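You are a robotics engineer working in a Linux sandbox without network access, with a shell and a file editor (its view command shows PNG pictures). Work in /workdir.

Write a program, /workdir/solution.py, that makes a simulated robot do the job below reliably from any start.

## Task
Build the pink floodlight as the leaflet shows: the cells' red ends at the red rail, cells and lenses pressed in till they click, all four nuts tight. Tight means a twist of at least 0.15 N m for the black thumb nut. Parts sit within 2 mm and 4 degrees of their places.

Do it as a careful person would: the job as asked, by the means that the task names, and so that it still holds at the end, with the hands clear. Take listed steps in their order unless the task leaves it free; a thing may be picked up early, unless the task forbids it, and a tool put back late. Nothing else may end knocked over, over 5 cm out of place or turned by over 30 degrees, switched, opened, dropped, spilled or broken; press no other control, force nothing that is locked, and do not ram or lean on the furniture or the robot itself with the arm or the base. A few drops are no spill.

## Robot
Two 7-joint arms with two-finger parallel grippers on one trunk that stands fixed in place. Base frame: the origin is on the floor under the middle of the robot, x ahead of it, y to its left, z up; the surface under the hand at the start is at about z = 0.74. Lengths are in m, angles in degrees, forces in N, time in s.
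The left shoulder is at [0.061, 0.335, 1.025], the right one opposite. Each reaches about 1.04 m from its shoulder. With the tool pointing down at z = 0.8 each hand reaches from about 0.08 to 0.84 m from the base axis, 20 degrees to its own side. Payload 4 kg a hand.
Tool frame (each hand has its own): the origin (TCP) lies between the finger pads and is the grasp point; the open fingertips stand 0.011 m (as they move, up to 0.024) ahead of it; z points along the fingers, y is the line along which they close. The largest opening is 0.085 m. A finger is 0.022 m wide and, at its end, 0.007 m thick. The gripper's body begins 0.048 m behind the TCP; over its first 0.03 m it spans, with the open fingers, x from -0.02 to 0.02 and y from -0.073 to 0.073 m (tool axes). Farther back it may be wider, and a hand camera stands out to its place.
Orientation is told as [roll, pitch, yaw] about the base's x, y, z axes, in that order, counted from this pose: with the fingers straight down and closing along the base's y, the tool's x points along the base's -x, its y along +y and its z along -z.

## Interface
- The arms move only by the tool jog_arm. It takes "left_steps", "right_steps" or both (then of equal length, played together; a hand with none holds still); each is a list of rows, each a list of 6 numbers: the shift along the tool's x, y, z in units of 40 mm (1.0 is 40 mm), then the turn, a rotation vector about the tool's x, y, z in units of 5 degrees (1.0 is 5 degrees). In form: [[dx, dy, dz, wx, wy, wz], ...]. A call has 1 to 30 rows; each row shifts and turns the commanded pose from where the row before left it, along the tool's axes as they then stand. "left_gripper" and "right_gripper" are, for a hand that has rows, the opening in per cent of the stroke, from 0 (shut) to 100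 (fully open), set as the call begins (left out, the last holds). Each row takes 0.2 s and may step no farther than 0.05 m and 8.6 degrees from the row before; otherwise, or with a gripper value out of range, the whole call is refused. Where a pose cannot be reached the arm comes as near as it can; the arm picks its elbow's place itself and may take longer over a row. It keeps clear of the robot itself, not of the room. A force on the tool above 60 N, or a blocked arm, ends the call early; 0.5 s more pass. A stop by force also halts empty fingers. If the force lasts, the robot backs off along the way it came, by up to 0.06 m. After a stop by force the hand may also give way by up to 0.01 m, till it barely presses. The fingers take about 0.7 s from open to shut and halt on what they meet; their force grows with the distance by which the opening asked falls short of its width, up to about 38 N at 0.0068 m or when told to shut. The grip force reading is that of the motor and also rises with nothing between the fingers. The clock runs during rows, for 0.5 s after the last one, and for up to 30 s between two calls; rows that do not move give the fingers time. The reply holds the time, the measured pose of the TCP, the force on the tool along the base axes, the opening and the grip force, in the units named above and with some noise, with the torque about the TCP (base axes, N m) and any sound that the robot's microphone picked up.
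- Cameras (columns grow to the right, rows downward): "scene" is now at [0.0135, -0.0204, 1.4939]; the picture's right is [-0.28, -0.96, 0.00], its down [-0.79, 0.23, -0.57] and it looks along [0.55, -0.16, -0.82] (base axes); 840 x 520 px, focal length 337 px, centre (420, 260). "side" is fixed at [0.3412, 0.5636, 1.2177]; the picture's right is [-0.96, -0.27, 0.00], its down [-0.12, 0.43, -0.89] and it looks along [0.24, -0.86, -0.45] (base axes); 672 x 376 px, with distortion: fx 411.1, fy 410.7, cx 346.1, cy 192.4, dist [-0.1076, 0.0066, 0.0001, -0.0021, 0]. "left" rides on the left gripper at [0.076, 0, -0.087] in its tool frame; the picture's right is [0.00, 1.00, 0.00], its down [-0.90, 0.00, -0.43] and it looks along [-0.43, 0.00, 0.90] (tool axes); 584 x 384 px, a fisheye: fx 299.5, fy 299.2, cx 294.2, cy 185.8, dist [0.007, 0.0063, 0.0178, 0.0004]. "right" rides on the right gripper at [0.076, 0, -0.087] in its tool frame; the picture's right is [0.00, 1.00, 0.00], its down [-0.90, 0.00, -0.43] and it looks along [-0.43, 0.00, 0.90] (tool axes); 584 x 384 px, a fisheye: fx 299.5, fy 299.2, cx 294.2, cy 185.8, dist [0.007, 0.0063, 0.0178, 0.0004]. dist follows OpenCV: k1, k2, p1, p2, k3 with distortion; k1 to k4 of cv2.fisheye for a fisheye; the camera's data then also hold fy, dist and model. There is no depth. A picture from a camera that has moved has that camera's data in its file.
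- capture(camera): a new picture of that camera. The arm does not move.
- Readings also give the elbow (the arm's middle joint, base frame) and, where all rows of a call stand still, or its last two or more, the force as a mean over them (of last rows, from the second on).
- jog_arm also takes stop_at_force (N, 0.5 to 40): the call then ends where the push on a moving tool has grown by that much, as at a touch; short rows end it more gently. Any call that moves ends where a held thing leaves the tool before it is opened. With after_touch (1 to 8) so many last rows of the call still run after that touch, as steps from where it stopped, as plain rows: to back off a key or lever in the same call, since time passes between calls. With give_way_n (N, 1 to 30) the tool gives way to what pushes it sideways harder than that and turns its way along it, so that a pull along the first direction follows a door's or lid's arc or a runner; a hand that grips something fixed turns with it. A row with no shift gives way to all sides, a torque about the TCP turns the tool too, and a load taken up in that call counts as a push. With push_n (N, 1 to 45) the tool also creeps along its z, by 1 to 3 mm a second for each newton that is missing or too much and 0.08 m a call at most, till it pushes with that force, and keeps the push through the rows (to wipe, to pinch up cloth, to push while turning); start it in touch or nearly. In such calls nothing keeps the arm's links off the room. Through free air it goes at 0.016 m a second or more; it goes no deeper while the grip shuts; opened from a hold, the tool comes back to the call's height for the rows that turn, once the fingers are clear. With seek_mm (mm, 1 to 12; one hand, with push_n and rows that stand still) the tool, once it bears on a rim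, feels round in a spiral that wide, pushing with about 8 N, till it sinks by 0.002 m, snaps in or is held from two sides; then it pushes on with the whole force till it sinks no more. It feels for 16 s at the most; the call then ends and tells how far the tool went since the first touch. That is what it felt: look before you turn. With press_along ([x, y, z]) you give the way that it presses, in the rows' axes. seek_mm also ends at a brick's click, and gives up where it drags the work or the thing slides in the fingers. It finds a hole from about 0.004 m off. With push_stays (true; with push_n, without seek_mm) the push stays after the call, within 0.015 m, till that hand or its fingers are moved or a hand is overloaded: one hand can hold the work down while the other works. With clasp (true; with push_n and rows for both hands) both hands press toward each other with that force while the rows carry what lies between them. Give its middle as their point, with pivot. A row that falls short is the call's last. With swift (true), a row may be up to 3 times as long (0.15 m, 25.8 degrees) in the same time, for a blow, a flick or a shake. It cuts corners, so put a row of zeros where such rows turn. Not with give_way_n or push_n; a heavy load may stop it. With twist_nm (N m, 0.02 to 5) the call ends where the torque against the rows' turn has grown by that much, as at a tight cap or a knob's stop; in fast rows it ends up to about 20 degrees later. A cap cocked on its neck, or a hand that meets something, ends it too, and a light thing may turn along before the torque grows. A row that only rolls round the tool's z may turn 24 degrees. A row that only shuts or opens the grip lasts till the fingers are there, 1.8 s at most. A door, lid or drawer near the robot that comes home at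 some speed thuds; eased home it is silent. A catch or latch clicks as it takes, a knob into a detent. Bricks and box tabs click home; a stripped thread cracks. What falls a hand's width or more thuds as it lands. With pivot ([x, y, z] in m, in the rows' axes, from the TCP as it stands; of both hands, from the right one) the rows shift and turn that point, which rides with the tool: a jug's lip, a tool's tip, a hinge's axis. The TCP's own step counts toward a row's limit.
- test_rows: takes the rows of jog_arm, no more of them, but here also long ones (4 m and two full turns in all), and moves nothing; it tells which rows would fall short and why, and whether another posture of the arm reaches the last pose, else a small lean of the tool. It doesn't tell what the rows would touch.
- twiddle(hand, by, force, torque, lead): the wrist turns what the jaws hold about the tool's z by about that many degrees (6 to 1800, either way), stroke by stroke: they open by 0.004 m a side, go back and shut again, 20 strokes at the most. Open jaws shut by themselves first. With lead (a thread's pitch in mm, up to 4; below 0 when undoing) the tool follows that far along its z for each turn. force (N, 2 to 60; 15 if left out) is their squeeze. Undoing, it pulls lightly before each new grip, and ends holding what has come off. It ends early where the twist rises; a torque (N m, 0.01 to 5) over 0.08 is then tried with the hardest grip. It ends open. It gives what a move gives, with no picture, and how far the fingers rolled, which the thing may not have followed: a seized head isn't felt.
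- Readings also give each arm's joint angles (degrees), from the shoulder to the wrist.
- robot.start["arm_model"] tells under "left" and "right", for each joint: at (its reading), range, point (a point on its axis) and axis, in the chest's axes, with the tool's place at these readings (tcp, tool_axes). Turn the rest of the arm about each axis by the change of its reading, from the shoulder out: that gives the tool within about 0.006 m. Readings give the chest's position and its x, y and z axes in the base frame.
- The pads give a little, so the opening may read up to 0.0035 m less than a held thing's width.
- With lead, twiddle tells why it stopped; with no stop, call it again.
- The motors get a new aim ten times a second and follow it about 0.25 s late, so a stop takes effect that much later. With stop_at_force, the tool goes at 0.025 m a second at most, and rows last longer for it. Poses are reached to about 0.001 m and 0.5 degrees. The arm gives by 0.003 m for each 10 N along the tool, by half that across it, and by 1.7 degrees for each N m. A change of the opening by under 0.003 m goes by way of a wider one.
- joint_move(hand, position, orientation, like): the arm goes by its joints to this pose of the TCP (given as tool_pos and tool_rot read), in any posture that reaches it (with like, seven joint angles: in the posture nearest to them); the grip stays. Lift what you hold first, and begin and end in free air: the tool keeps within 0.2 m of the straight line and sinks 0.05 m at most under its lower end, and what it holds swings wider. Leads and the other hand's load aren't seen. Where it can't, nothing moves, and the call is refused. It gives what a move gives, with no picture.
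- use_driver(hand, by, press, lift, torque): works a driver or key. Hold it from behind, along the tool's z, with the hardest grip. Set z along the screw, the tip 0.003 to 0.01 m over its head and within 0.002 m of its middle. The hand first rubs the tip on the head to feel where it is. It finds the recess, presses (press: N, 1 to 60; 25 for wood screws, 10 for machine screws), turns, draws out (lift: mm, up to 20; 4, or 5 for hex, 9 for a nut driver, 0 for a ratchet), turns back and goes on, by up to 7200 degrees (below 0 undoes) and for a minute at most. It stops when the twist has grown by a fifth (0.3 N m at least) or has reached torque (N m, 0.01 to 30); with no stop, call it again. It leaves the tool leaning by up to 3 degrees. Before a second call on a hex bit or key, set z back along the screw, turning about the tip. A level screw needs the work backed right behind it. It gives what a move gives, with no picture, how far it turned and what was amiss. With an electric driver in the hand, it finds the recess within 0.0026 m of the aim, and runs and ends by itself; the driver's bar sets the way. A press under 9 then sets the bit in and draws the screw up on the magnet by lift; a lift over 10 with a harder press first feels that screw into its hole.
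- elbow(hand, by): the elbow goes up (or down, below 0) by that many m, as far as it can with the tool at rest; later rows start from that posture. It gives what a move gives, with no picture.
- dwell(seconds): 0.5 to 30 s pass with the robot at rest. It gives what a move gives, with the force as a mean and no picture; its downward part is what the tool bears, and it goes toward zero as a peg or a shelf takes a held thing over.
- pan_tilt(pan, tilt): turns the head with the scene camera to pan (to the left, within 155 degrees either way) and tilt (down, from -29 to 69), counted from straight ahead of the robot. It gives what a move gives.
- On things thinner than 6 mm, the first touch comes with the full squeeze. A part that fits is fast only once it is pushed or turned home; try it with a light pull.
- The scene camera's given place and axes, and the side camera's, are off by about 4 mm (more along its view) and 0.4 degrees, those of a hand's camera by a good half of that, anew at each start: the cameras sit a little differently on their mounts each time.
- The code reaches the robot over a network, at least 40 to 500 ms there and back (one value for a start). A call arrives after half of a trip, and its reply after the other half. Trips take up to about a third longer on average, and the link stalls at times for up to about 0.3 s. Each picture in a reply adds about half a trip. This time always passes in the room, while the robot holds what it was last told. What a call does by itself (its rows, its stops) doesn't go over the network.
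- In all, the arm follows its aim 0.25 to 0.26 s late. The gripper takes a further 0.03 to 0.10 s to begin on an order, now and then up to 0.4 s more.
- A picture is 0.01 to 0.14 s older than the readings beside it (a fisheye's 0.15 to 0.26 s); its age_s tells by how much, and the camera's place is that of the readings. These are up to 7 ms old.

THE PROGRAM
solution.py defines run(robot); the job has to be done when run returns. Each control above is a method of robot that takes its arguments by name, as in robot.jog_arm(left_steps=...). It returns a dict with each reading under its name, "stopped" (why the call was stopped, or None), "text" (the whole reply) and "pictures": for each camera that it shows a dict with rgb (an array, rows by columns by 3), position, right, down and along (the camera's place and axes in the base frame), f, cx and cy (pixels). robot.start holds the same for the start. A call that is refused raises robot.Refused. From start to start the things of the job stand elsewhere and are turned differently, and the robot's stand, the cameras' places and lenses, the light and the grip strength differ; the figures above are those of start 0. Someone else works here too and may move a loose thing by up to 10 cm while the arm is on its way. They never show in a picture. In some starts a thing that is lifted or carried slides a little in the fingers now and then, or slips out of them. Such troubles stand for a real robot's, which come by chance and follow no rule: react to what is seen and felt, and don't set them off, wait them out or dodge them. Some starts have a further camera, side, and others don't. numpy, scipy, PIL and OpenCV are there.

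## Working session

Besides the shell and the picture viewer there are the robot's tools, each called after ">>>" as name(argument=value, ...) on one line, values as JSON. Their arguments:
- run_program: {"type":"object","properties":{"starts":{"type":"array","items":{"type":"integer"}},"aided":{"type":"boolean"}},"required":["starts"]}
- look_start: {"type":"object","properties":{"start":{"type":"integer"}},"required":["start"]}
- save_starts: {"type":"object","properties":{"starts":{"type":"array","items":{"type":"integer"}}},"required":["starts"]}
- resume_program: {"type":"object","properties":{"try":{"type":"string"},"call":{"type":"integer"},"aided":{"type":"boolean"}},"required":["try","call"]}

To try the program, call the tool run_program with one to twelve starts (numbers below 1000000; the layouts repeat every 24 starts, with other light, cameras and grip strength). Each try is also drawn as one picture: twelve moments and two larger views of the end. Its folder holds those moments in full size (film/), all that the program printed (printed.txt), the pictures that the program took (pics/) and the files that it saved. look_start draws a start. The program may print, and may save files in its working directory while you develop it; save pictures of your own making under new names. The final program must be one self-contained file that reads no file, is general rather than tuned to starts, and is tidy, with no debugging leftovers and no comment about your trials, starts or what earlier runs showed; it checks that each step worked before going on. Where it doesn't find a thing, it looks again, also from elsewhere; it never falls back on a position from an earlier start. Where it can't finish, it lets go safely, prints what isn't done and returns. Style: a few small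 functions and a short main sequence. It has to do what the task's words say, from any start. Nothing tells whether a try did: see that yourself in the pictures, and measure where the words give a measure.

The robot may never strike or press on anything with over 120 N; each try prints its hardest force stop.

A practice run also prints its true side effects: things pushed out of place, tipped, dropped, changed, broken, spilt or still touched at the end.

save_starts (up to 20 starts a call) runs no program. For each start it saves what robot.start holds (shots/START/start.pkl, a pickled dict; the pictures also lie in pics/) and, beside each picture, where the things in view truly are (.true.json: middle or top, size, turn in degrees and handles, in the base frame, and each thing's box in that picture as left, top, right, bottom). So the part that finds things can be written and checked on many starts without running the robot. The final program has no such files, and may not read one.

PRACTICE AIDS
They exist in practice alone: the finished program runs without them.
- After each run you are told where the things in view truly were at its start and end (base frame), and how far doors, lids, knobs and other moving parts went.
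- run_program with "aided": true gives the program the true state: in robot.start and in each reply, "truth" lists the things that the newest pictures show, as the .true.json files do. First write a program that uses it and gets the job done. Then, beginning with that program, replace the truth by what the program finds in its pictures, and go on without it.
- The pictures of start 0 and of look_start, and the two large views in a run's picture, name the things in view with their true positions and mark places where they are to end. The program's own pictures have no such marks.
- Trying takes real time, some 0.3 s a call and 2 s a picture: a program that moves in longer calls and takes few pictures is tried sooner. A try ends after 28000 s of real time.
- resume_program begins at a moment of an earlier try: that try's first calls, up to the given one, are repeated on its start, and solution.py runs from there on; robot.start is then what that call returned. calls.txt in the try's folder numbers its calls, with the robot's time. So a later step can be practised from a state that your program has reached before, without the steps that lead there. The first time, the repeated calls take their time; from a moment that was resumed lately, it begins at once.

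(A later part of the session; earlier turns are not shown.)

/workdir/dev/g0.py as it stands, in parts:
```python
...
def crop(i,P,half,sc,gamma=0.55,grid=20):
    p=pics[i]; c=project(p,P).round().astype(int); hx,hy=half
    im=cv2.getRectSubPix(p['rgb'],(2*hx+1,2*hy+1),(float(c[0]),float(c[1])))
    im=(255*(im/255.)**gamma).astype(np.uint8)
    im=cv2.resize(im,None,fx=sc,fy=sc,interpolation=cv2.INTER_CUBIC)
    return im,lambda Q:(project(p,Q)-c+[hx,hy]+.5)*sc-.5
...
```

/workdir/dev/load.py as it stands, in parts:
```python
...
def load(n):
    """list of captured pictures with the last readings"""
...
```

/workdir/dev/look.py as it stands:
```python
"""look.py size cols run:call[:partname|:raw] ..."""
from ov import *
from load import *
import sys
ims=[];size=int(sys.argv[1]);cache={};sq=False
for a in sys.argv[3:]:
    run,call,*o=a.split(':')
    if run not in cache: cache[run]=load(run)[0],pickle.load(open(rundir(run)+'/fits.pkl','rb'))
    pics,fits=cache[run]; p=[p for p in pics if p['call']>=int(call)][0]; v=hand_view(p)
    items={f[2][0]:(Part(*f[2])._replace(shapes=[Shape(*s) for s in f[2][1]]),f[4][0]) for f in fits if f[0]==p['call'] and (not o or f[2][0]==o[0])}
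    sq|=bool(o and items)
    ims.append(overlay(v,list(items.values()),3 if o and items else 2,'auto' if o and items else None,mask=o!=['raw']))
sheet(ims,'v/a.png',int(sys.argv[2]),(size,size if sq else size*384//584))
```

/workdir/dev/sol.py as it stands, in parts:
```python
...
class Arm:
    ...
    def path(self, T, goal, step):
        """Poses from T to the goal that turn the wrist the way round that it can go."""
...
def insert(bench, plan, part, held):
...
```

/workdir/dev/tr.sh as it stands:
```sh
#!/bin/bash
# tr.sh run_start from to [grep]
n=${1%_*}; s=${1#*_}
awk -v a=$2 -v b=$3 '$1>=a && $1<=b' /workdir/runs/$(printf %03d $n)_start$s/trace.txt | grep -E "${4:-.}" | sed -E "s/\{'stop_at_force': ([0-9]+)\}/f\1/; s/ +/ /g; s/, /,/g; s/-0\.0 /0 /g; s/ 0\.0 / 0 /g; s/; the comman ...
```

>>> run_program(starts=[0,1,4,9,11,20,21,22,23,29], aided=true)

```text
start 0: the program ran to its end; ended at 974 s after 484 calls; force stops 0; side effects: none; picture: runs/023_start0/film.png
truly, at the start (base frame, m): floodlight case middle [0.683, -0.193, 0.775], turned -90.0 degrees; lamp board middle [0.528, -0.495, 0.748], turned 178.0 degrees; pink filter middle [0.72, -0.426, 0.746], turned -92.0 degrees; front frame middle [0.711, 0.03, 0.751], turned -86.0 degrees; lithium cell middle [0.483, 0.124, 0.749], turned -128.0 degrees; lithium cell middle [0.582, 0.067, 0.759], turned 91.0 degrees; lithium cell middle [0.49, 0.013, 0.749], turned 53.0 degrees; lamp lens middle [0.492, -0.092, 0.749], turned 11.0 degrees; lamp lens middle [0.471, -0.289, 0.749], turned -162.0 degrees; lamp lens middle [0.472, -0.186, 0.749], turned -113.0 degrees; lamp lens middle [0.557, -0.064, 0.749], turned -95.0 degrees; lamp lens middle [0.547, -0.123, 0.749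], turned 150.0 degrees; lamp lens middle [0.578, -0.223, 0.749], turned -78.0 degrees; black thumb nut middle [0.485, -0.238, 0.748], turned -116.0 degrees; black thumb nut middle [0.479, -0.351, 0.748], turned -104.0 degrees; black thumb nut middle [0.622, -0.337, 0.748], turned -64.0 degrees
truly, at the end (base frame, m): floodlight case middle [0.682, -0.193, 0.775], turned -90.0 degrees; lamp board middle [0.682, -0.193, 0.776], turned -91.0 degrees; pink filter middle [0.682, -0.193, 0.796], turned 89.0 degrees; front frame middle [0.682, -0.193, 0.807], turned -90.0 degrees; lithium cell middle [0.682, -0.193, 0.757], turned -91.0 degrees; lithium cell middle [0.683, -0.155, 0.757], turned -91.0 degrees; lithium cell middle [0.682, -0.231, 0.757], turned -90.0 degrees; lamp lens middle [0.707, -0.153, 0.779], turned -16.0 degrees; lamp lens middle [0.706, -0.193, 0.779], turned -177.0 degrees; lamp lens middle [0.658, -0.193, 0.779], turned -140.0 degrees; lamp lens middle [0.706, -0.233, 0.779], turned -120.0 degrees; lamp lens middle [0.658, -0.233, 0.779], turned 78.0 degrees; lamp lens middle [0.659, -0.153, 0.779], turned -94.0 degrees; black thumb nut middle [0.725, -0.107, 0.809], turned -166.0 degrees; black thumb nut middle [0.64, -0.279, 0.809], turned -138.0 degrees; black thumb nut middle [0.641, -0.107, 0.809], turned -105.0 degrees
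483 The floodlight is built.
real 2004 cpu 28

start 1: the program ran to its end; ended at 923 s after 492 calls; force stops 0; side effects: none; picture: runs/023_start1/film.png
truly, at the start (base frame, m): floodlight case middle [0.683, -0.052, 0.775], turned -90.0 degrees; lamp board middle [0.573, -0.309, 0.748], turned -83.0 degrees; pink filter middle [0.723, -0.277, 0.746], turned -90.0 degrees; front frame middle [0.701, 0.166, 0.751], turned -87.0 degrees; lithium cell middle [0.579, 0.334, 0.749], turned -139.0 degrees; lithium cell middle [0.495, 0.228, 0.749], turned 46.0 degrees; lithium cell middle [0.58, 0.147, 0.759], turned -102.0 degrees; lamp lens middle [0.453, 0.07, 0.749], turned -96.0 degrees; lamp lens middle [0.503, 0.034, 0.749], turned -70.0 degrees; lamp lens middle [0.48, -0.131, 0.749], turned 78.0 degrees; lamp lens middle [0.538, 0.072, 0.749], turned -168.0 degrees; lamp lens middle [0.513, -0.021, 0.749], turned -85.0 degrees; lamp lens middle [0.567, 0.025, 0.749], turned -72.0 degrees; black thumb nut middle [0.504, -0.087, 0.748], turned -86.0 degrees; black thumb nut middle [0.458, -0.063, 0.748], turned 45.0 degrees; black thumb nut middle [0.551, -0.1, 0.748], turned -90.0 degrees
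truly, at the end (base frame, m): floodlight case middle [0.685, -0.054, 0.775], turned -90.0 degrees; lamp board middle [0.684, -0.054, 0.776], turned 91.0 degrees; pink filter middle [0.684, -0.054, 0.796], turned -90.0 degrees; front frame middle [0.684, -0.054, 0.807], turned -90.0 degrees; lithium cell middle [0.684, -0.016, 0.757], turned -90.0 degrees; lithium cell middle [0.685, -0.092, 0.757], turned -90.0 degrees; lithium cell middle [0.685, -0.054, 0.757], turned -90.0 degrees; lamp lens middle [0.709, -0.094, 0.779], turned -91.0 degrees; lamp lens middle [0.708, -0.014, 0.779], turned -155.0 degrees; lamp lens middle [0.66, -0.054, 0.779], turned 49.0 degrees; lamp lens middle [0.708, -0.054, 0.779], turned 148.0 degrees; lamp lens middle [0.661, -0.094, 0.779], turned -114.0 degrees; lamp lens middle [0.66, -0.014, 0.779], turned -103.0 degrees; black thumb nut middle [0.643, -0.14, 0.809], turned -118.0 degrees; black thumb nut middle [0.642, 0.032, 0.809], turned 31.0 degrees; black thumb nut middle [0.727, -0.14, 0.809], turned -123.0 degrees
272 a part slipped out of the right hand; trying again
491 The floodlight is built.
real 1944 cpu 30

start 4: the program ran to its end; ended at 937 s after 490 calls; force stops 0; side effects: none; picture: runs/023_start4/film.png
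truly, at the start (base frame, m): floodlight case middle [0.754, 0.019, 0.775], turned -90.0 degrees; lamp board middle [0.616, -0.322, 0.748], turned 116.0 degrees; pink filter middle [0.794, -0.206, 0.746], turned -90.0 degrees; front frame middle [0.781, 0.237, 0.751], turned -84.0 degrees; lithium cell middle [0.562, 0.338, 0.749], turned -126.0 degrees; lithium cell middle [0.543, 0.244, 0.749], turned -176.0 degrees; lithium cell middle [0.656, 0.272, 0.759], turned -70.0 degrees; lamp lens middle [0.521, 0.187, 0.749], turned 126.0 degrees; lamp lens middle [0.56, 0.154, 0.749], turned 144.0 degrees; lamp lens middle [0.586, -0.13, 0.749], turned -58.0 degrees; lamp lens middle [0.632, 0.184, 0.749], turned -90.0 degrees; lamp lens middle [0.667, 0.137, 0.749], turned -151.0 degrees; lamp lens middle [0.628, -0.014, 0.749], turned -66.0 degrees; black thumb nut middle [0.554, -0.053, 0.748], turned -33.0 degrees; black thumb nut middle [0.665, -0.107, 0.748], turned 145.0 degrees; black thumb nut middle [0.578, 0.083, 0.748], turned -52.0 degrees
truly, at the end (base frame, m): floodlight case middle [0.756, 0.02, 0.775], turned -90.0 degrees; lamp board middle [0.757, 0.019, 0.776], turned 90.0 degrees; pink filter middle [0.757, 0.019, 0.796], turned -90.0 degrees; front frame middle [0.755, 0.019, 0.807], turned -90.0 degrees; lithium cell middle [0.756, 0.057, 0.757], turned 91.0 degrees; lithium cell middle [0.757, -0.018, 0.757], turned -90.0 degrees; lithium cell middle [0.756, 0.019, 0.757], turned -90.0 degrees; lamp lens middle [0.781, -0.021, 0.779], turned 128.0 degrees; lamp lens middle [0.733, -0.021, 0.779], turned 102.0 degrees; lamp lens middle [0.733, 0.059, 0.779], turned -12.0 degrees; lamp lens middle [0.733, 0.019, 0.779], turned -77.0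 degrees; lamp lens middle [0.781, 0.019, 0.779], turned -124.0 degrees; lamp lens middle [0.781, 0.059, 0.779], turned -32.0 degrees; black thumb nut middle [0.798, 0.106, 0.809], turned -37.0 degrees; black thumb nut middle [0.715, -0.067, 0.809], turned 127.0 degrees; black thumb nut middle [0.799, -0.066, 0.809], turned -103.0 degrees
133 the lens is no longer where it was; trying again
489 The floodlight is built.
real 1982 cpu 29

start 9: the program ran to its end; ended at 509 s after 301 calls; force stops 0; side effects: none; picture: runs/023_start9/film.png
truly, at the start (base frame, m): floodlight case middle [0.683, -0.048, 0.775], turned -95.0 degrees; lamp board middle [0.567, -0.369, 0.748], turned 157.0 degrees; pink filter middle [0.723, -0.277, 0.746], turned -90.0 degrees; front frame middle [0.743, 0.216, 0.751], turned -93.0 degrees; lithium cell middle [0.472, 0.289, 0.749], turned -15.0 degrees; lithium cell middle [0.476, 0.101, 0.749], turned -91.0 degrees; lithium cell middle [0.589, 0.175, 0.759], turned -95.0 degrees; lamp lens middle [0.444, 0.044, 0.749], turned 173.0 degrees; lamp lens middle [0.502, 0.033, 0.749], turned -94.0 degrees; lamp lens middle [0.483, -0.05, 0.749], turned -156.0 degrees; lamp lens middle [0.628, 0.1, 0.749], turned -67.0 degrees; lamp lens middle [0.55, 0.055, 0.749], turned -92.0 degrees; lamp lens middle [0.568, -0.042, 0.749], turned -56.0 degrees; black thumb nut middle [0.472, -0.117, 0.748], turned -60.0 degrees; black thumb nut middle [0.494, -0.22, 0.748], turned -60.0 degrees; black thumb nut middle [0.554, -0.117, 0.748], turned -89.0 degrees
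truly, at the end (base frame, m): floodlight case middle [0.685, -0.048, 0.775], turned -96.0 degrees; lamp board middle [0.685, -0.048, 0.776], turned -96.0 degrees; pink filter middle [0.723, -0.277, 0.746], turned -90.0 degrees; front frame middle [0.743, 0.216, 0.751], turned -93.0 degrees; lithium cell middle [0.688, -0.01, 0.757], turned -96.0 degrees; lithium cell middle [0.681, -0.086, 0.757], turned -96.0 degrees; lithium cell middle [0.685, -0.048, 0.757], turned -96.0 degrees; lamp lens middle [0.444, 0.044, 0.749], turned 173.0 degrees; lamp lens middle [0.661, -0.045, 0.779], turned -127.0 degrees; lamp lens middle [0.667, -0.006, 0.782], turned 169.0 degrees; lamp lens middle [0.709, -0.05, 0.779], turned -148.0 degrees; lamp lens middle [0.705, -0.09, 0.779], turned -142.0 degrees; lamp lens middle [0.713, -0.01, 0.779], turned -90.0 degrees; black thumb nut middle [0.472, -0.117, 0.748], turned -60.0 degrees; black thumb nut middle [0.494, -0.22, 0.748], turned -60.0 degrees; black thumb nut middle [0.554, -0.117, 0.748], turned -89.0 degrees
295 Stopped: a lens does not click in
299 Not done: 1 x lens to fit, 1 x filter to fit, 1 x frame to fit, 4 x nut to fit, 1 x part to click in, 4 x nut to tighten
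real 1080 cpu 22

start 11: the program ran to its end; ended at 949 s after 504 calls; force stops 0; side effects: none; picture: runs/023_start11/film.png
truly, at the start (base frame, m): floodlight case middle [0.683, 0.019, 0.775], turned -90.0 degrees; lamp board middle [0.547, -0.298, 0.748], turned 42.0 degrees; pink filter middle [0.723, -0.206, 0.746], turned -90.0 degrees; front frame middle [0.723, 0.244, 0.751], turned -90.0 degrees; lithium cell middle [0.614, 0.375, 0.749], turned 26.0 degrees; lithium cell middle [0.483, 0.304, 0.749], turned 117.0 degrees; lithium cell middle [0.499, 0.216, 0.749], turned -162.0 degrees; lamp lens middle [0.492, 0.143, 0.749], turned -117.0 degrees; lamp lens middle [0.467, 0.075, 0.749], turned 88.0 degrees; lamp lens middle [0.46, -0.01, 0.749], turned -96.0 degrees; lamp lens middle [0.603, 0.15, 0.749], turned -73.0 degrees; lamp lens middle [0.549, 0.126, 0.749], turned 50.0 degrees; lamp lens middle [0.595, -0.059, 0.749], turned -72.0 degrees; black thumb nut middle [0.519, -0.154, 0.748], turned -41.0 degrees; black thumb nut middle [0.454, -0.073, 0.748], turned 176.0 degrees; black thumb nut middle [0.517, -0.043, 0.748], turned -101.0 degrees
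truly, at the end (base frame, m): floodlight case middle [0.686, 0.019, 0.775], turned -90.0 degrees; lamp board middle [0.687, 0.018, 0.776], turned 90.0 degrees; pink filter middle [0.686, 0.019, 0.796], turned -90.0 degrees; front frame middle [0.685, 0.018, 0.807], turned -90.0 degrees; lithium cell middle [0.686, 0.019, 0.757], turned 90.0 degrees; lithium cell middle [0.686, 0.057, 0.757], turned 90.0 degrees; lithium cell middle [0.686, -0.019, 0.757], turned -90.0 degrees; lamp lens middle [0.663, -0.022, 0.779], turned -160.0 degrees; lamp lens middle [0.662, 0.058, 0.779], turned 122.0 degrees; lamp lens middle [0.663, 0.018, 0.779], turned -81.0 degrees; lamp lens middle [0.71, 0.058, 0.779], turned -75.0 degrees; lamp lens middle [0.711, 0.018, 0.779], turned 80.0 degrees; lamp lens middle [0.711, -0.022, 0.779], turned -101.0 degrees; black thumb nut middle [0.644, 0.105, 0.809], turned -77.0 degrees; black thumb nut middle [0.728, 0.105, 0.809], turned 133.0 degrees; black thumb nut middle [0.728, -0.067, 0.809], turned -135.0 degrees
42 the cell is no longer where it was; trying again
282 a part slipped out of the right hand; trying again
503 The floodlight is built.
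real 1912 cpu 32

start 20: the program ran to its end; ended at 923 s after 505 calls; force stops 0; side effects: none; picture: runs/023_start20/film.png
truly, at the start (base frame, m): floodlight case middle [0.719, -0.087, 0.775], turned -90.0 degrees; lamp board middle [0.603, -0.347, 0.748], turned -76.0 degrees; pink filter middle [0.767, -0.326, 0.746], turned -97.0 degrees; front frame middle [0.759, 0.138, 0.751], turned -90.0 degrees; lithium cell middle [0.624, 0.266, 0.749], turned -43.0 degrees; lithium cell middle [0.513, 0.185, 0.749], turned 66.0 degrees; lithium cell middle [0.613, 0.124, 0.759], turned -91.0 degrees; lamp lens middle [0.507, 0.039, 0.749], turned -35.0 degrees; lamp lens middle [0.565, 0.054, 0.749], turned -89.0 degrees; lamp lens middle [0.499, -0.189, 0.749], turned -111.0 degrees; lamp lens middle [0.64, 0.049, 0.749], turned -65.0 degrees; lamp lens middle [0.565, -0.026, 0.749], turned -109.0 degrees; lamp lens middle [0.616, -0.116, 0.749], turned -102.0 degrees; black thumb nut middle [0.54, -0.105, 0.748], turned -84.0 degrees; black thumb nut middle [0.499, -0.258, 0.748], turned 70.0 degrees; black thumb nut middle [0.563, -0.157, 0.748], turned -78.0 degrees
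truly, at the end (base frame, m): floodlight case middle [0.718, -0.088, 0.775], turned -89.0 degrees; lamp board middle [0.719, -0.088, 0.776], turned 91.0 degrees; pink filter middle [0.718, -0.088, 0.796], turned -89.0 degrees; front frame middle [0.717, -0.087, 0.807], turned -89.0 degrees; lithium cell middle [0.719, -0.126, 0.757], turned 91.0 degrees; lithium cell middle [0.718, -0.05, 0.757], turned -89.0 degrees; lithium cell middle [0.718, -0.088, 0.757], turned -89.0 degrees; lamp lens middle [0.694, -0.048, 0.779], turned -100.0 degrees; lamp lens middle [0.743, -0.087, 0.779], turned -133.0 degrees; lamp lens middle [0.695, -0.128, 0.779], turned -128.0 degrees; lamp lens middle [0.743, -0.127, 0.779], turned -55.0 degrees; lamp lens middle [0.695, -0.088, 0.779], turned -132.0 degrees; lamp lens middle [0.742, -0.047, 0.779], turned -116.0 degrees; black thumb nut middle [0.761, -0.173, 0.809], turned -122.0 degrees; black thumb nut middle [0.675, -0.003, 0.809], turned 74.0 degrees; black thumb nut middle [0.759, -0.001, 0.809], turned -73.0 degrees
178 the lens is no longer where it was; trying again
284 a part slipped out of the right hand; trying again
504 The floodlight is built.
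real 1875 cpu 30

start 21: the program ran to its end; ended at 880 s after 475 calls; force stops 0; side effects: none; picture: runs/023_start21/film.png
truly, at the start (base frame, m): floodlight case middle [0.683, -0.052, 0.775], turned -90.0 degrees; lamp board middle [0.571, -0.314, 0.748], turned -88.0 degrees; pink filter middle [0.726, -0.292, 0.746], turned -95.0 degrees; front frame middle [0.723, 0.173, 0.751], turned -90.0 degrees; lithium cell middle [0.612, 0.299, 0.749], turned 104.0 degrees; lithium cell middle [0.486, 0.051, 0.749], turned -130.0 degrees; lithium cell middle [0.596, 0.159, 0.759], turned -81.0 degrees; lamp lens middle [0.487, 0.139, 0.749], turned -53.0 degrees; lamp lens middle [0.544, 0.098, 0.749], turned 21.0 degrees; lamp lens middle [0.466, -0.023, 0.749], turned 55.0 degrees; lamp lens middle [0.582, 0.063, 0.749], turned 16.0 degrees; lamp lens middle [0.528, -0.006, 0.749], turned -99.0 degrees; lamp lens middle [0.56, -0.05, 0.749], turned -112.0 degrees; black thumb nut middle [0.495, -0.117, 0.748], turned -89.0 degrees; black thumb nut middle [0.48, -0.18, 0.748], turned -92.0 degrees; black thumb nut middle [0.616, -0.18, 0.748], turned -100.0 degrees
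truly, at the end (base frame, m): floodlight case middle [0.682, -0.056, 0.775], turned -89.0 degrees; lamp board middle [0.682, -0.057, 0.776], turned -89.0 degrees; pink filter middle [0.682, -0.057, 0.796], turned -89.0 degrees; front frame middle [0.681, -0.056, 0.807], turned -89.0 degrees; lithium cell middle [0.682, -0.094, 0.757], turned -89.0 degrees; lithium cell middle [0.681, -0.018, 0.757], turned -89.0 degrees; lithium cell middle [0.682, -0.056, 0.757], turned -89.0 degrees; lamp lens middle [0.657, -0.017, 0.779], turned -100.0 degrees; lamp lens middle [0.705, -0.016, 0.779], turned -20.0 degrees; lamp lens middle [0.659, -0.097, 0.779], turned 13.0 degrees; lamp lens middle [0.706, -0.056, 0.779], turned -2.0 degrees; lamp lens middle [0.707, -0.096, 0.779], turned -140.0 degrees; lamp lens middle [0.658, -0.057, 0.779], turned -137.0 degrees; black thumb nut middle [0.725, -0.141, 0.809], turned -121.0 degrees; black thumb nut middle [0.638, 0.029, 0.809], turned -101.0 degrees; black thumb nut middle [0.641, -0.143, 0.809], turned -151.0 degrees
474 The floodlight is built.
real 1826 cpu 29

start 22: the program ran to its end; ended at 682 s after 454 calls; force stops 0; side effects: none; picture: runs/023_start22/film.png
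truly, at the start (base frame, m): floodlight case middle [0.683, -0.123, 0.775], turned -90.0 degrees; lamp board middle [0.572, -0.378, 0.748], turned -90.0 degrees; pink filter middle [0.723, -0.352, 0.746], turned -90.0 degrees; front frame middle [0.727, 0.095, 0.751], turned -87.0 degrees; lithium cell middle [0.611, 0.268, 0.749], turned 160.0 degrees; lithium cell middle [0.48, 0.167, 0.749], turned -118.0 degrees; lithium cell middle [0.516, 0.086, 0.754], turned -80.0 degrees; lamp lens middle [0.443, 0.021, 0.749], turned -85.0 degrees; lamp lens middle [0.487, -0.051, 0.749], turned -95.0 degrees; lamp lens middle [0.462, -0.105, 0.749], turned 15.0 degrees; lamp lens middle [0.576, -0.025, 0.749], turned -110.0 degrees; lamp lens middle [0.53, -0.075, 0.749], turned -93.0 degrees; lamp lens middle [0.56, -0.108, 0.749], turned -107.0 degrees; black thumb nut middle [0.481, -0.175, 0.748], turned -84.0 degrees; black thumb nut middle [0.628, -0.275, 0.748], turned -60.0 degrees; black thumb nut middle [0.551, -0.171, 0.748], turned -90.0 degrees
truly, at the end (base frame, m): floodlight case middle [0.688, -0.122, 0.775], turned -89.0 degrees; lamp board middle [0.688, -0.123, 0.776], turned 91.0 degrees; pink filter middle [0.696, -0.146, 0.806], turned 71.0 degrees; front frame middle [0.727, 0.095, 0.751], turned -87.0 degrees; lithium cell middle [0.689, -0.16, 0.757], turned -90.0 degrees; lithium cell middle [0.688, -0.084, 0.757], turned -90.0 degrees; lithium cell middle [0.688, -0.122, 0.757], turned -89.0 degrees; lamp lens middle [0.664, -0.163, 0.779], turned -159.0 degrees; lamp lens middle [0.664, -0.123, 0.779], turned -123.0 degrees; lamp lens middle [0.712, -0.162, 0.779], turned -17.0 degrees; lamp lens middle [0.711, -0.082, 0.779], turned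 -144.0 degrees; lamp lens middle [0.663, -0.083, 0.779], turned -120.0 degrees; lamp lens middle [0.712, -0.122, 0.779], turned -126.0 degrees; black thumb nut middle [0.481, -0.175, 0.748], turned -84.0 degrees; black thumb nut middle [0.628, -0.275, 0.748], turned -60.0 degrees; black thumb nut middle [0.551, -0.171, 0.748], turned -90.0 degrees
117 the cell does not go into its place; trying again
337 a part slipped out of the right hand; trying again
364 no filter was found within reach; trying again
391 no filter was found within reach; trying again
418 no filter was found within reach; trying again
445 no filter was found within reach; trying again
448 Stopped: a filter could not be fitted
452 Not done: 1 x filter to fit, 1 x frame to fit, 4 x nut to fit, 4 x nut to tighten
real 1459 cpu 41

start 23: the program ran to its end; ended at 1021 s after 496 calls; force stops 0; side effects: none; picture: runs/023_start23/film.png
truly, at the start (base frame, m): floodlight case middle [0.683, -0.123, 0.775], turned -90.0 degrees; lamp board middle [0.517, -0.443, 0.748], turned 15.0 degrees; pink filter middle [0.718, -0.369, 0.746], turned -93.0 degrees; front frame middle [0.733, 0.117, 0.751], turned -95.0 degrees; lithium cell middle [0.634, 0.236, 0.749], turned 28.0 degrees; lithium cell middle [0.545, 0.162, 0.759], turned 98.0 degrees; lithium cell middle [0.551, 0.12, 0.759], turned -82.0 degrees; lamp lens middle [0.501, 0.007, 0.749], turned 110.0 degrees; lamp lens middle [0.491, -0.064, 0.749], turned -84.0 degrees; lamp lens middle [0.515, -0.149, 0.749], turned -82.0 degrees; lamp lens middle [0.57, 0.04, 0.749], turned -68.0 degrees; lamp lens middle [0.555, -0.058, 0.749], turned -91.0 degrees; lamp lens middle [0.608, -0.076, 0.749], turned -113.0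 degrees; black thumb nut middle [0.518, -0.289, 0.748], turned -104.0 degrees; black thumb nut middle [0.471, -0.226, 0.748], turned -62.0 degrees; black thumb nut middle [0.617, -0.29, 0.748], turned -118.0 degrees
truly, at the end (base frame, m): floodlight case middle [0.686, -0.126, 0.775], turned -90.0 degrees; lamp board middle [0.686, -0.126, 0.776], turned 90.0 degrees; pink filter middle [0.685, -0.126, 0.796], turned 89.0 degrees; front frame middle [0.685, -0.125, 0.807], turned -90.0 degrees; lithium cell middle [0.686, -0.088, 0.757], turned -90.0 degrees; lithium cell middle [0.685, -0.164, 0.757], turned -91.0 degrees; lithium cell middle [0.686, -0.126, 0.757], turned -90.0 degrees; lamp lens middle [0.662, -0.126, 0.779], turned 143.0 degrees; lamp lens middle [0.662, -0.086, 0.779], turned -109.0 degrees; lamp lens middle [0.71, -0.126, 0.779], turned -99.0 degrees; lamp lens middle [0.709, -0.166, 0.779], turned -110.0 degrees; lamp lens middle [0.71, -0.086, 0.779], turned 177.0 degrees; lamp lens middle [0.661, -0.166, 0.779], turned -85.0 degrees; black thumb nut middle [0.644, -0.04, 0.809], turned -137.0 degrees; black thumb nut middle [0.643, -0.212, 0.809], turned -82.0 degrees; black thumb nut middle [0.728, -0.04, 0.809], turned -127.0 degrees
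495 The floodlight is built.
real 1982 cpu 30

start 29: the program ran to its end; ended at 1058 s after 528 calls; force stops 0; side effects: none; picture: runs/023_start29/film.png
truly, at the start (base frame, m): floodlight case middle [0.754, -0.123, 0.775], turned -90.0 degrees; lamp board middle [0.649, -0.348, 0.748], turned -90.0 degrees; pink filter middle [0.794, -0.348, 0.746], turned -90.0 degrees; front frame middle [0.794, 0.102, 0.751], turned -90.0 degrees; lithium cell middle [0.568, 0.185, 0.749], turned -1.0 degrees; lithium cell middle [0.648, 0.14, 0.759], turned 84.0 degrees; lithium cell middle [0.565, 0.092, 0.749], turned -29.0 degrees; lamp lens middle [0.53, 0.01, 0.749], turned 65.0 degrees; lamp lens middle [0.521, -0.086, 0.749], turned 10.0 degrees; lamp lens middle [0.57, -0.035, 0.749], turned -97.0 degrees; lamp lens middle [0.666, -0.005, 0.749], turned -68.0 degrees; lamp lens middle [0.622, -0.058, 0.749], turned -90.0 degrees; lamp lens middle [0.648, -0.13, 0.749], turned -62.0 degrees; black thumb nut middle [0.553, -0.17, 0.748], turned -97.0 degrees; black thumb nut middle [0.527, -0.229, 0.748], turned -99.0 degrees; black thumb nut middle [0.622, -0.171, 0.748], turned -90.0 degrees
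truly, at the end (base frame, m): floodlight case middle [0.756, -0.123, 0.775], turned -90.0 degrees; lamp board middle [0.757, -0.122, 0.776], turned -90.0 degrees; pink filter middle [0.756, -0.123, 0.796], turned -90.0 degrees; front frame middle [0.756, -0.122, 0.807], turned -90.0 degrees; lithium cell middle [0.756, -0.085, 0.757], turned -90.0 degrees; lithium cell middle [0.756, -0.123, 0.757], turned -90.0 degrees; lithium cell middle [0.756, -0.161, 0.757], turned 90.0 degrees; lamp lens middle [0.781, -0.122, 0.779], turned 48.0 degrees; lamp lens middle [0.733, -0.163, 0.779], turned 13.0 degrees; lamp lens middle [0.78, -0.082, 0.779], turned -125.0 degrees; lamp lens middle [0.781, -0.162, 0.779], turned -83.0 degrees; lamp lens middle [0.732, -0.083, 0.779], turned -118.0 degrees; lamp lens middle [0.733, -0.123, 0.779], turned -76.0 degrees; black thumb nut middle [0.798, -0.037, 0.809], turned -157.0 degrees; black thumb nut middle [0.714, -0.037, 0.809], turned -106.0 degrees; black thumb nut middle [0.798, -0.209, 0.809], turned -110.0 degrees
42 the cell is no longer where it was; trying again
527 The floodlight is built.
real 1978 cpu 36
```

```bash
cd /workdir; cat > dev/sum.sh <<'E'
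#!/bin/bash
for d in /workdir/runs/$(printf %03d $1)_start*; do echo -n "${d##*start}: "; grep -E 'TAKE|lower|pop|slipped' $d/trace.txt | awk '/TAKE/{printf " %s",substr($3,1,2)} /lower/{printf "%s",($3=="True"?"+":"-"$4)} /pop/{printf "(pop)"} /slipped/{printf "(SLIP)"}'; echo; done
E
chmod +x dev/sum.sh; dev/sum.sh 23; python dev/t22.py 023; dev/tr.sh 23_9 226 250 'fit |TAKE|PRINT|jog|lower' | cut -c1-150; grep -h "left the tool" runs/02[23]*/trace.txt | cut -c1-70
```

```text
0:  ce+ ce+ ce+ bo+ le+ le+ le+ le+ le+ le+ fi+ fr+ nu+ nu+ nu+ nu+ fr fr
1:  ce+ ce+ ce+ bo+ le+ le+ le+ le+ le+ le+ fi(SLIP) fi+ fr+ nu+ nu+ nu+ nu+ fr fr
11:  ce+ ce+ ce+ bo+ le+ le+ le+ le+ le+ le+ fi(SLIP) fi+ fr+ nu+ nu+ nu+ nu+ fr fr
20:  ce+ ce+ ce+ bo+ le+ le+ le+ le+ le+ le+ fi(SLIP) fi+ fr+ nu+ nu+ nu+ nu+ fr fr
21:  ce+ ce+ ce+ bo+ le+ le+ le+ le+ le+ le+ fi+ fr+ nu+ nu+ nu+ nu+ fr fr
22:  ce+ ce+ ce-17.1-17.2-17.0-16.8-16.6-16.6 ce+ bo+ le+ le+ le+ le+ le le+ le+ fi(SLIP)
23:  ce+ ce+ ce+ bo+ le+ le+ le+ le+ le+ le le+ fi+ fr+ nu+ nu+ nu+ nu+ fr fr
29:  ce+ ce+ ce ce+ bo+ le+ le+ le+ le+ le+ le+ fi+ fr fr+ nu+ nu+ nu+ nu+ fr fr
4:  ce+ ce+ ce+ bo+ le+ le+ le+ le+ le+ le+ fi+ fr-12.4+ nu+ nu+ nu+ nu+ fr fr
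9:  ce+ ce+ ce+ bo+ le+ le+ le+ le+ le+
023_start22 97 cell r [0 0] 17.1 off [0.9 0. ] yaw -0.0 case err [-1.3  1.3]
023_start22 101 cell r [0 0] 17.2 off [-1.3 -0. ] yaw -0.0 case err [-0.8  0.1]
023_start22 105 cell r [0 0] 17.0 off [-0.2  0. ] yaw 0.1 case err [-1.2  0.4]
023_start22 109 cell r [0 0] 16.8 off [1.1 0. ] yaw 0.1 case err [-0.9  0.5]
023_start22 113 cell r [0 0] 16.6 off [-0.1  1.2] yaw -0.4 case err [-0.9  0.3]
023_start22 117 cell r [0 0] 16.6 off [ 1.  -0.9] yaw 0.2 case err [-0.9  0. ]
023_start4 308 frame l [0 0] 12.4 off [ 1.4 -0. ] yaw -0.2 case err [-0.5  0.5]
cell 30 36 off mean [0.35 0.06] max [0.99 1.7 ] case err mean [-0.56 -0.13] sd [0.4  0.43]
board 10 10 off mean [0.41 0.29] max [1.14 0.84] case err mean [-0.2  -0.29] sd [0.28 0.43]
lens 59 59 off mean [0.24 0.05] max [1.24 0.9 ] case err mean [ 0.1 -0.1] sd [0.54 0.54]
filter 8 8 off mean [0.28 0.13] max [0.73 0.85] case err mean [-0.22  0.1 ] sd [0.28 0.31]
frame 8 9 off mean [ 0.52 -0.21] max [1.24 0.98] case err mean [-0.23  0.02] sd [0.22 0.42]
nut 32 32 off mean [ 0.03 -0.1 ] max [1.06 1.03] case err mean [ 0.25 -0.19] sd [0.39 0.48]
227 jog r t 380.9 f5 [0.4833,-0.05,0.7722] [0.0,0.0,-151.4] F [0.4,0.4,0.6] M -0.02 g 0.0336 
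228 TAKE lens right cost 0.1 gap 0.022 real 824
230 fit regard lens 663.6 -5.6 828.8 | 0 0.2 174.6 q 0.05 d [-1.8 0.3 -0.1] TRUE 666 -6 829 y-100 t0
230 fit regard lens 661.4 -5.5 820.9 | 0 9.9 174.6 q 0.55 d [-3.9 0.4 -8. ] TRUE 666 -6 829 y-100 t0
230 fit track case 685.0 -48.3 740.0 | 0 0 -5.7 q 0.90 d [-0.1 0.1 0. ] TRUE 684 -48 740 y-6 t0
231 jog r t 387.2 {} [0.6722,-0.0081,0.834] [-0.1,-7.5,174.3] F [0.0,0.1,-0.6] M 0.01 g 0.022 right hand out of reach,approached as far as the arm can
232 fit regard lens 662.9 -7.2 794.7 | -0.1 2.3 174.3 q 0.56 d [-0. -0.1 0. ] TRUE 670 -8 801 y-100 t8
232 fit regard lens 658.8 -6.6 793.6 | -0.1 -9.3 174.3 q 0.65 d [-4.1 0.5 -1.1] TRUE 670 -8 801 y-100 t8
232 fit track case 684.6 -48.8 740.0 | 0 0 -5.6 q 0.96 d [-0.3 -0.5 -0. ] TRUE 684 -48 740 y-6 t0
234 jog r t 391.6 f4 [0.6731,-0.0076,0.8113] [-0.1,-7.4,174.3] F [0.7,-0.2,-0.4] M 0.01 g 0.022 
235 jog r t 393.4 f10 [0.6737,-0.0073,0.8094] [-0.1,-7.4,174.2] F [-1.2,-0.4,0.0] M 0.02 g 0.022 STOP
236 jog r t 395.8 {'stop_at_force': 17.0} [0.6742,-0.0063,0.8093] [-0.4,-7.3,174.3] F [0.2,0.0,-0.1] M 0 g 0.022 STOP
236 lower True 0.4
239 jog r t 400.2 {} [0.6719,-0.009,0.8503] [-0.3,-7.2,174.3] F [0.2,0.5,-0.7] M -0.03 g 0.0255 right hand out of reach,approached as far as the arm c
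241 fit track case 684.2 -48.6 740.0 | 0 0 -5.3 q 0.91 d [-0.5 0.2 -0. ] TRUE 684 -48 740 y-6 t0
241 fit seen_in_place lens 663.5 -6.2 770.0 | 0 0.0 -9.5 q 0.28 d [-0.4 0.3 0. ] TRUE 664 -6 767 y-106 t52
243 fit track case 684.1 -48.7 740.0 | 0 0 -5.3 q 0.90 d [-0.1 -0.2 -0. ] TRUE 684 -48 740 y-6 t0
243 fit seen_in_place lens 664.4 -5.6 770.0 | 0 0 -3.9 q 0.22 d [0.5 1.1 0. ] TRUE 664 -6 767 y-106 t52
245 fit track case 684.0 -48.6 740.0 | 0 0.0 -5.3 q 0.89 d [-0.1 0.2 -0. ] TRUE 684 -48 740 y-6 t0
245 fit seen_in_place lens 663.5 -4.6 770.0 | 0 0.0 -4.4 q 0.30 d [-0.3 2. 0. ] TRUE 664 -6 767 y-106 t52
247 jog r t 411.4 {'stop_at_force': 15.0} [0.6652,-0.0084,0.8191] [-0.4,0.9,174.7] F [-0.2,-0.5,1.6] M 0.03 g 0 STOP
250 fit track case 683.8 -48.7 740.0 | 0 0 -5.3 q 0.93 d [-0.2 -0.1 -0. ] TRUE 684 -48 740 y-6 t0
 46     jog l t 102.7 {} [0.5954, 0.1404, 0.8081] [1.5, 4.9, 83.3] F [
 62     jog l t 132.5 {} [0.5776, 0.1046, 0.8089] [2.9, 10.7, 123.8] F
 46     jog r t 100.5 {} [0.5139, 0.134, 0.811] [-2.9, 3.4, -12.6] F [
 46     jog r t 99.0 {} [0.5213, 0.044, 0.806] [-0.2, -1.2, -71.9] F [
150     jog r t 285.3 {} [0.6202, 0.0148, 0.8189] [0.1, 1.1, 175.4] F 
272     jog r t 429.6 {} [0.7125, -0.2116, 0.8623] [0.0, 0.5, -89.9] F
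282     jog r t 454.9 {} [0.7175, -0.185, 0.8623] [0.4, 6.5, -89.8] F 
284     jog r t 434.4 {} [0.7597, -0.2989, 0.8339] [0.2, 6.1, -96.4] F
337     jog r t 509.9 {} [0.6904, -0.1373, 0.8631] [0.0, 0.1, -101.6] 
```

```bash
cd /workdir && python dev/t24.py 023 | head -24; dev/tr.sh 23_22 82 101 'fit |TAKE|PRINT|jog|lower' | cut -c1-150; python dev/look.py 290 4 23_9:230:raw 23_22:88:cell 23_22:95:cell 23_22:95:case; python - <<'E'
import sys; sys.path.insert(0,'dev')
from load import *
a=Image.open('v/a.png'); p=[p for p in load('23_9')[0] if p['call']==230][0]; a.paste(Image.fromarray(p['rgb']).crop((234,190,354,310)).resize((290,290),Image.LANCZOS),(0,0)); a.save('v/a.png')
E
```

```text
023_start11 195 lens slide [0.5 2.2 0.1] kept [-1.1 -0.4  0.1] 0.68 slid [-11.5  -0.5  13.1] 0.75 
023_start20 301 filter slide [ 0.5 -0.3  4.1] kept [ 0.   0.  -4.4] 0.00 slid [-0.5  0.1 -0.1] 0.95 ADOPT
023_start20 368 nut slide [ 0.7 -0.5 -0.6] kept [-0.6  0.1  0.6] 0.49 slid [-0.8  0.2  1.2] 0.66 ADOPT
023_start22 229 lens slide [-0.1  0.7 -0. ] kept [ 0.6  0.2 -0.2] 0.55 slid [-10.5   0.2  12.5] 0.74 ADOPT
023_start29 384 nut slide [-0.4  0.5 -0.2] kept [ 0.1 -0.3  0.4] 0.43 slid [-0.7 -0.4  1.9] 0.77 ADOPT
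023_start4 330 nut slide [-0.4  0.9 -0.9] kept [-0.1 -0.1  0.7] 0.55 slid [-0.5 -0.1  1.8] 0.74 ADOPT
023_start9 230 lens slide [ 0.6  0.2 -0.1] kept [-2.5 -0.2  0.2] 0.05 slid [-6.2 -0.   8.2] 0.55 ADOPT
cell 67 median [ 0.13 -0.04 -0.02 -0.23  0.14 -0.22 -4.26  0.18  2.25] 
   mad [0.5  0.72 0.4  0.79 0.43 0.69 4.16 0.42 2.26]
board 20 median [-0.07 -0.01 -0.55  0.01  0.24 -0.36  0.02  0.24 -0.38] 
   mad [0.57 0.37 0.36 0.35 0.4  0.4  0.33 0.4  0.31]
lens 118 median [ 0.04  0.2  -0.09 -0.1   0.03 -0.09 -7.53  0.12  9.02] 
   mad [0.52 0.57 0.34 0.48 0.39 0.5  1.97 0.45 2.39]
filter 16 median [-0.05  0.19 -0.4   0.13  0.01 -0.25  0.08  0.03 -0.03] 
   mad [0.37 0.57 0.44 0.3  0.29 0.48 0.34 0.29 0.33]
frame 17 median [-0.1  -0.24  0.06 -0.21 -0.09 -0.04 -0.27 -0.09 -0.02] 
   mad [0.39 0.55 0.29 0.45 0.3  0.33 0.37 0.3  0.35]
nut 48 median [ 0.02  0.01 -0.48 -0.42  0.12  0.53 -1.48  0.13  1.94] 
   mad [0.48 0.77 0.39 0.41 0.31 0.49 0.6  0.32 0.6 ]
 86 fit examine cell 515.9 86.3 742.9 | 0.1 -14.2 10.2 q 0.66 d [ 1.3 0.2 -6. ] TRUE 516 86 740 y10 t10
 86 fit examine cell 516.3 86.3 743.7 | 0 -14.5 10.2 q 0.65 d [ 0.4 -0. -4.2] TRUE 516 86 740 y10 t10
 88 fit take cell 516.0 85.9 743.6 | -0.1 -14.5 10.7 q 0.77 d [-0.3 -0.4 -0.1] TRUE 516 86 740 y10 t10
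 90 jog r t 169.5 f5 [0.5092,0.0846,0.7698] [0.1,14.4,-169.2] F [0.6,-0.1,0.0] M 0 g 0.0304 
 91 TAKE cell right cost 0.1 gap 0.0182 real 378
 93 fit regard cell 685.2 -122.7 834.3 | 0 -0.1 0.5 q 0.76 d [-0.5 -0.1 -0.2] TRUE 689 -122 833 y1 t5
 93 fit regard cell 681.9 -122.8 831.1 | 0 -0.7 0.6 q 0.53 d [-3.8 -0.2 -3.4] TRUE 689 -122 833 y1 t5
 93 fit track case 685.2 -123.0 740.0 | 0 0.0 0.5 q 0.94 d [-0.2 -0.4 0. ] TRUE 686 -123 740 y0 t0
 95 fit regard cell 684.9 -123.4 778.0 | 0 -0.3 0 q 0.53 d [-1.1 0.3 -0.2] TRUE 690 -123 776 y1 t5
 95 fit regard cell 683.2 -123.5 776.0 | 0 0.1 0.4 q 0.47 d [-2.8 0.1 -2.2] TRUE 690 -123 776 y1 t5
 95 fit track case 684.7 -121.7 739.9 | 0 0.1 0.6 q 0.73 d [-0.5 1.3 -0.1] TRUE 686 -123 740 y0 t0
 97 jog r t 179.4 f4 [0.6869,-0.1219,0.7925] [0.0,0.2,-178.9] F [0.2,-0.8,0.1] M 0.02 g 0.0182 STOP
 97 lower False 17.1
 99 fit regard cell 683.6 -122.0 777.0 | 0.1 0.2 0.6 q 0.47 d [-0.1 0. -0.1] TRUE 688 -122 776 y1 t5
 99 fit regard cell 681.7 -122.1 774.8 | 0.1 1.2 0.9 q 0.51 d [-2. -0. -2.3] TRUE 688 -122 776 y1 t5
 99 fit track case 685.2 -122.9 739.9 | 0 0.0 0.5 q 0.68 d [ 0.5 -1.2 -0.1] TRUE 686 -123 740 y0 t0
101 jog r t 183.5 f4 [0.6855,-0.1232,0.7927] [-0.1,-0.3,-179.0] F [-1.4,0.2,1.2] M -0.03 g 0.0182 STOP
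101 lower False 17.2
```

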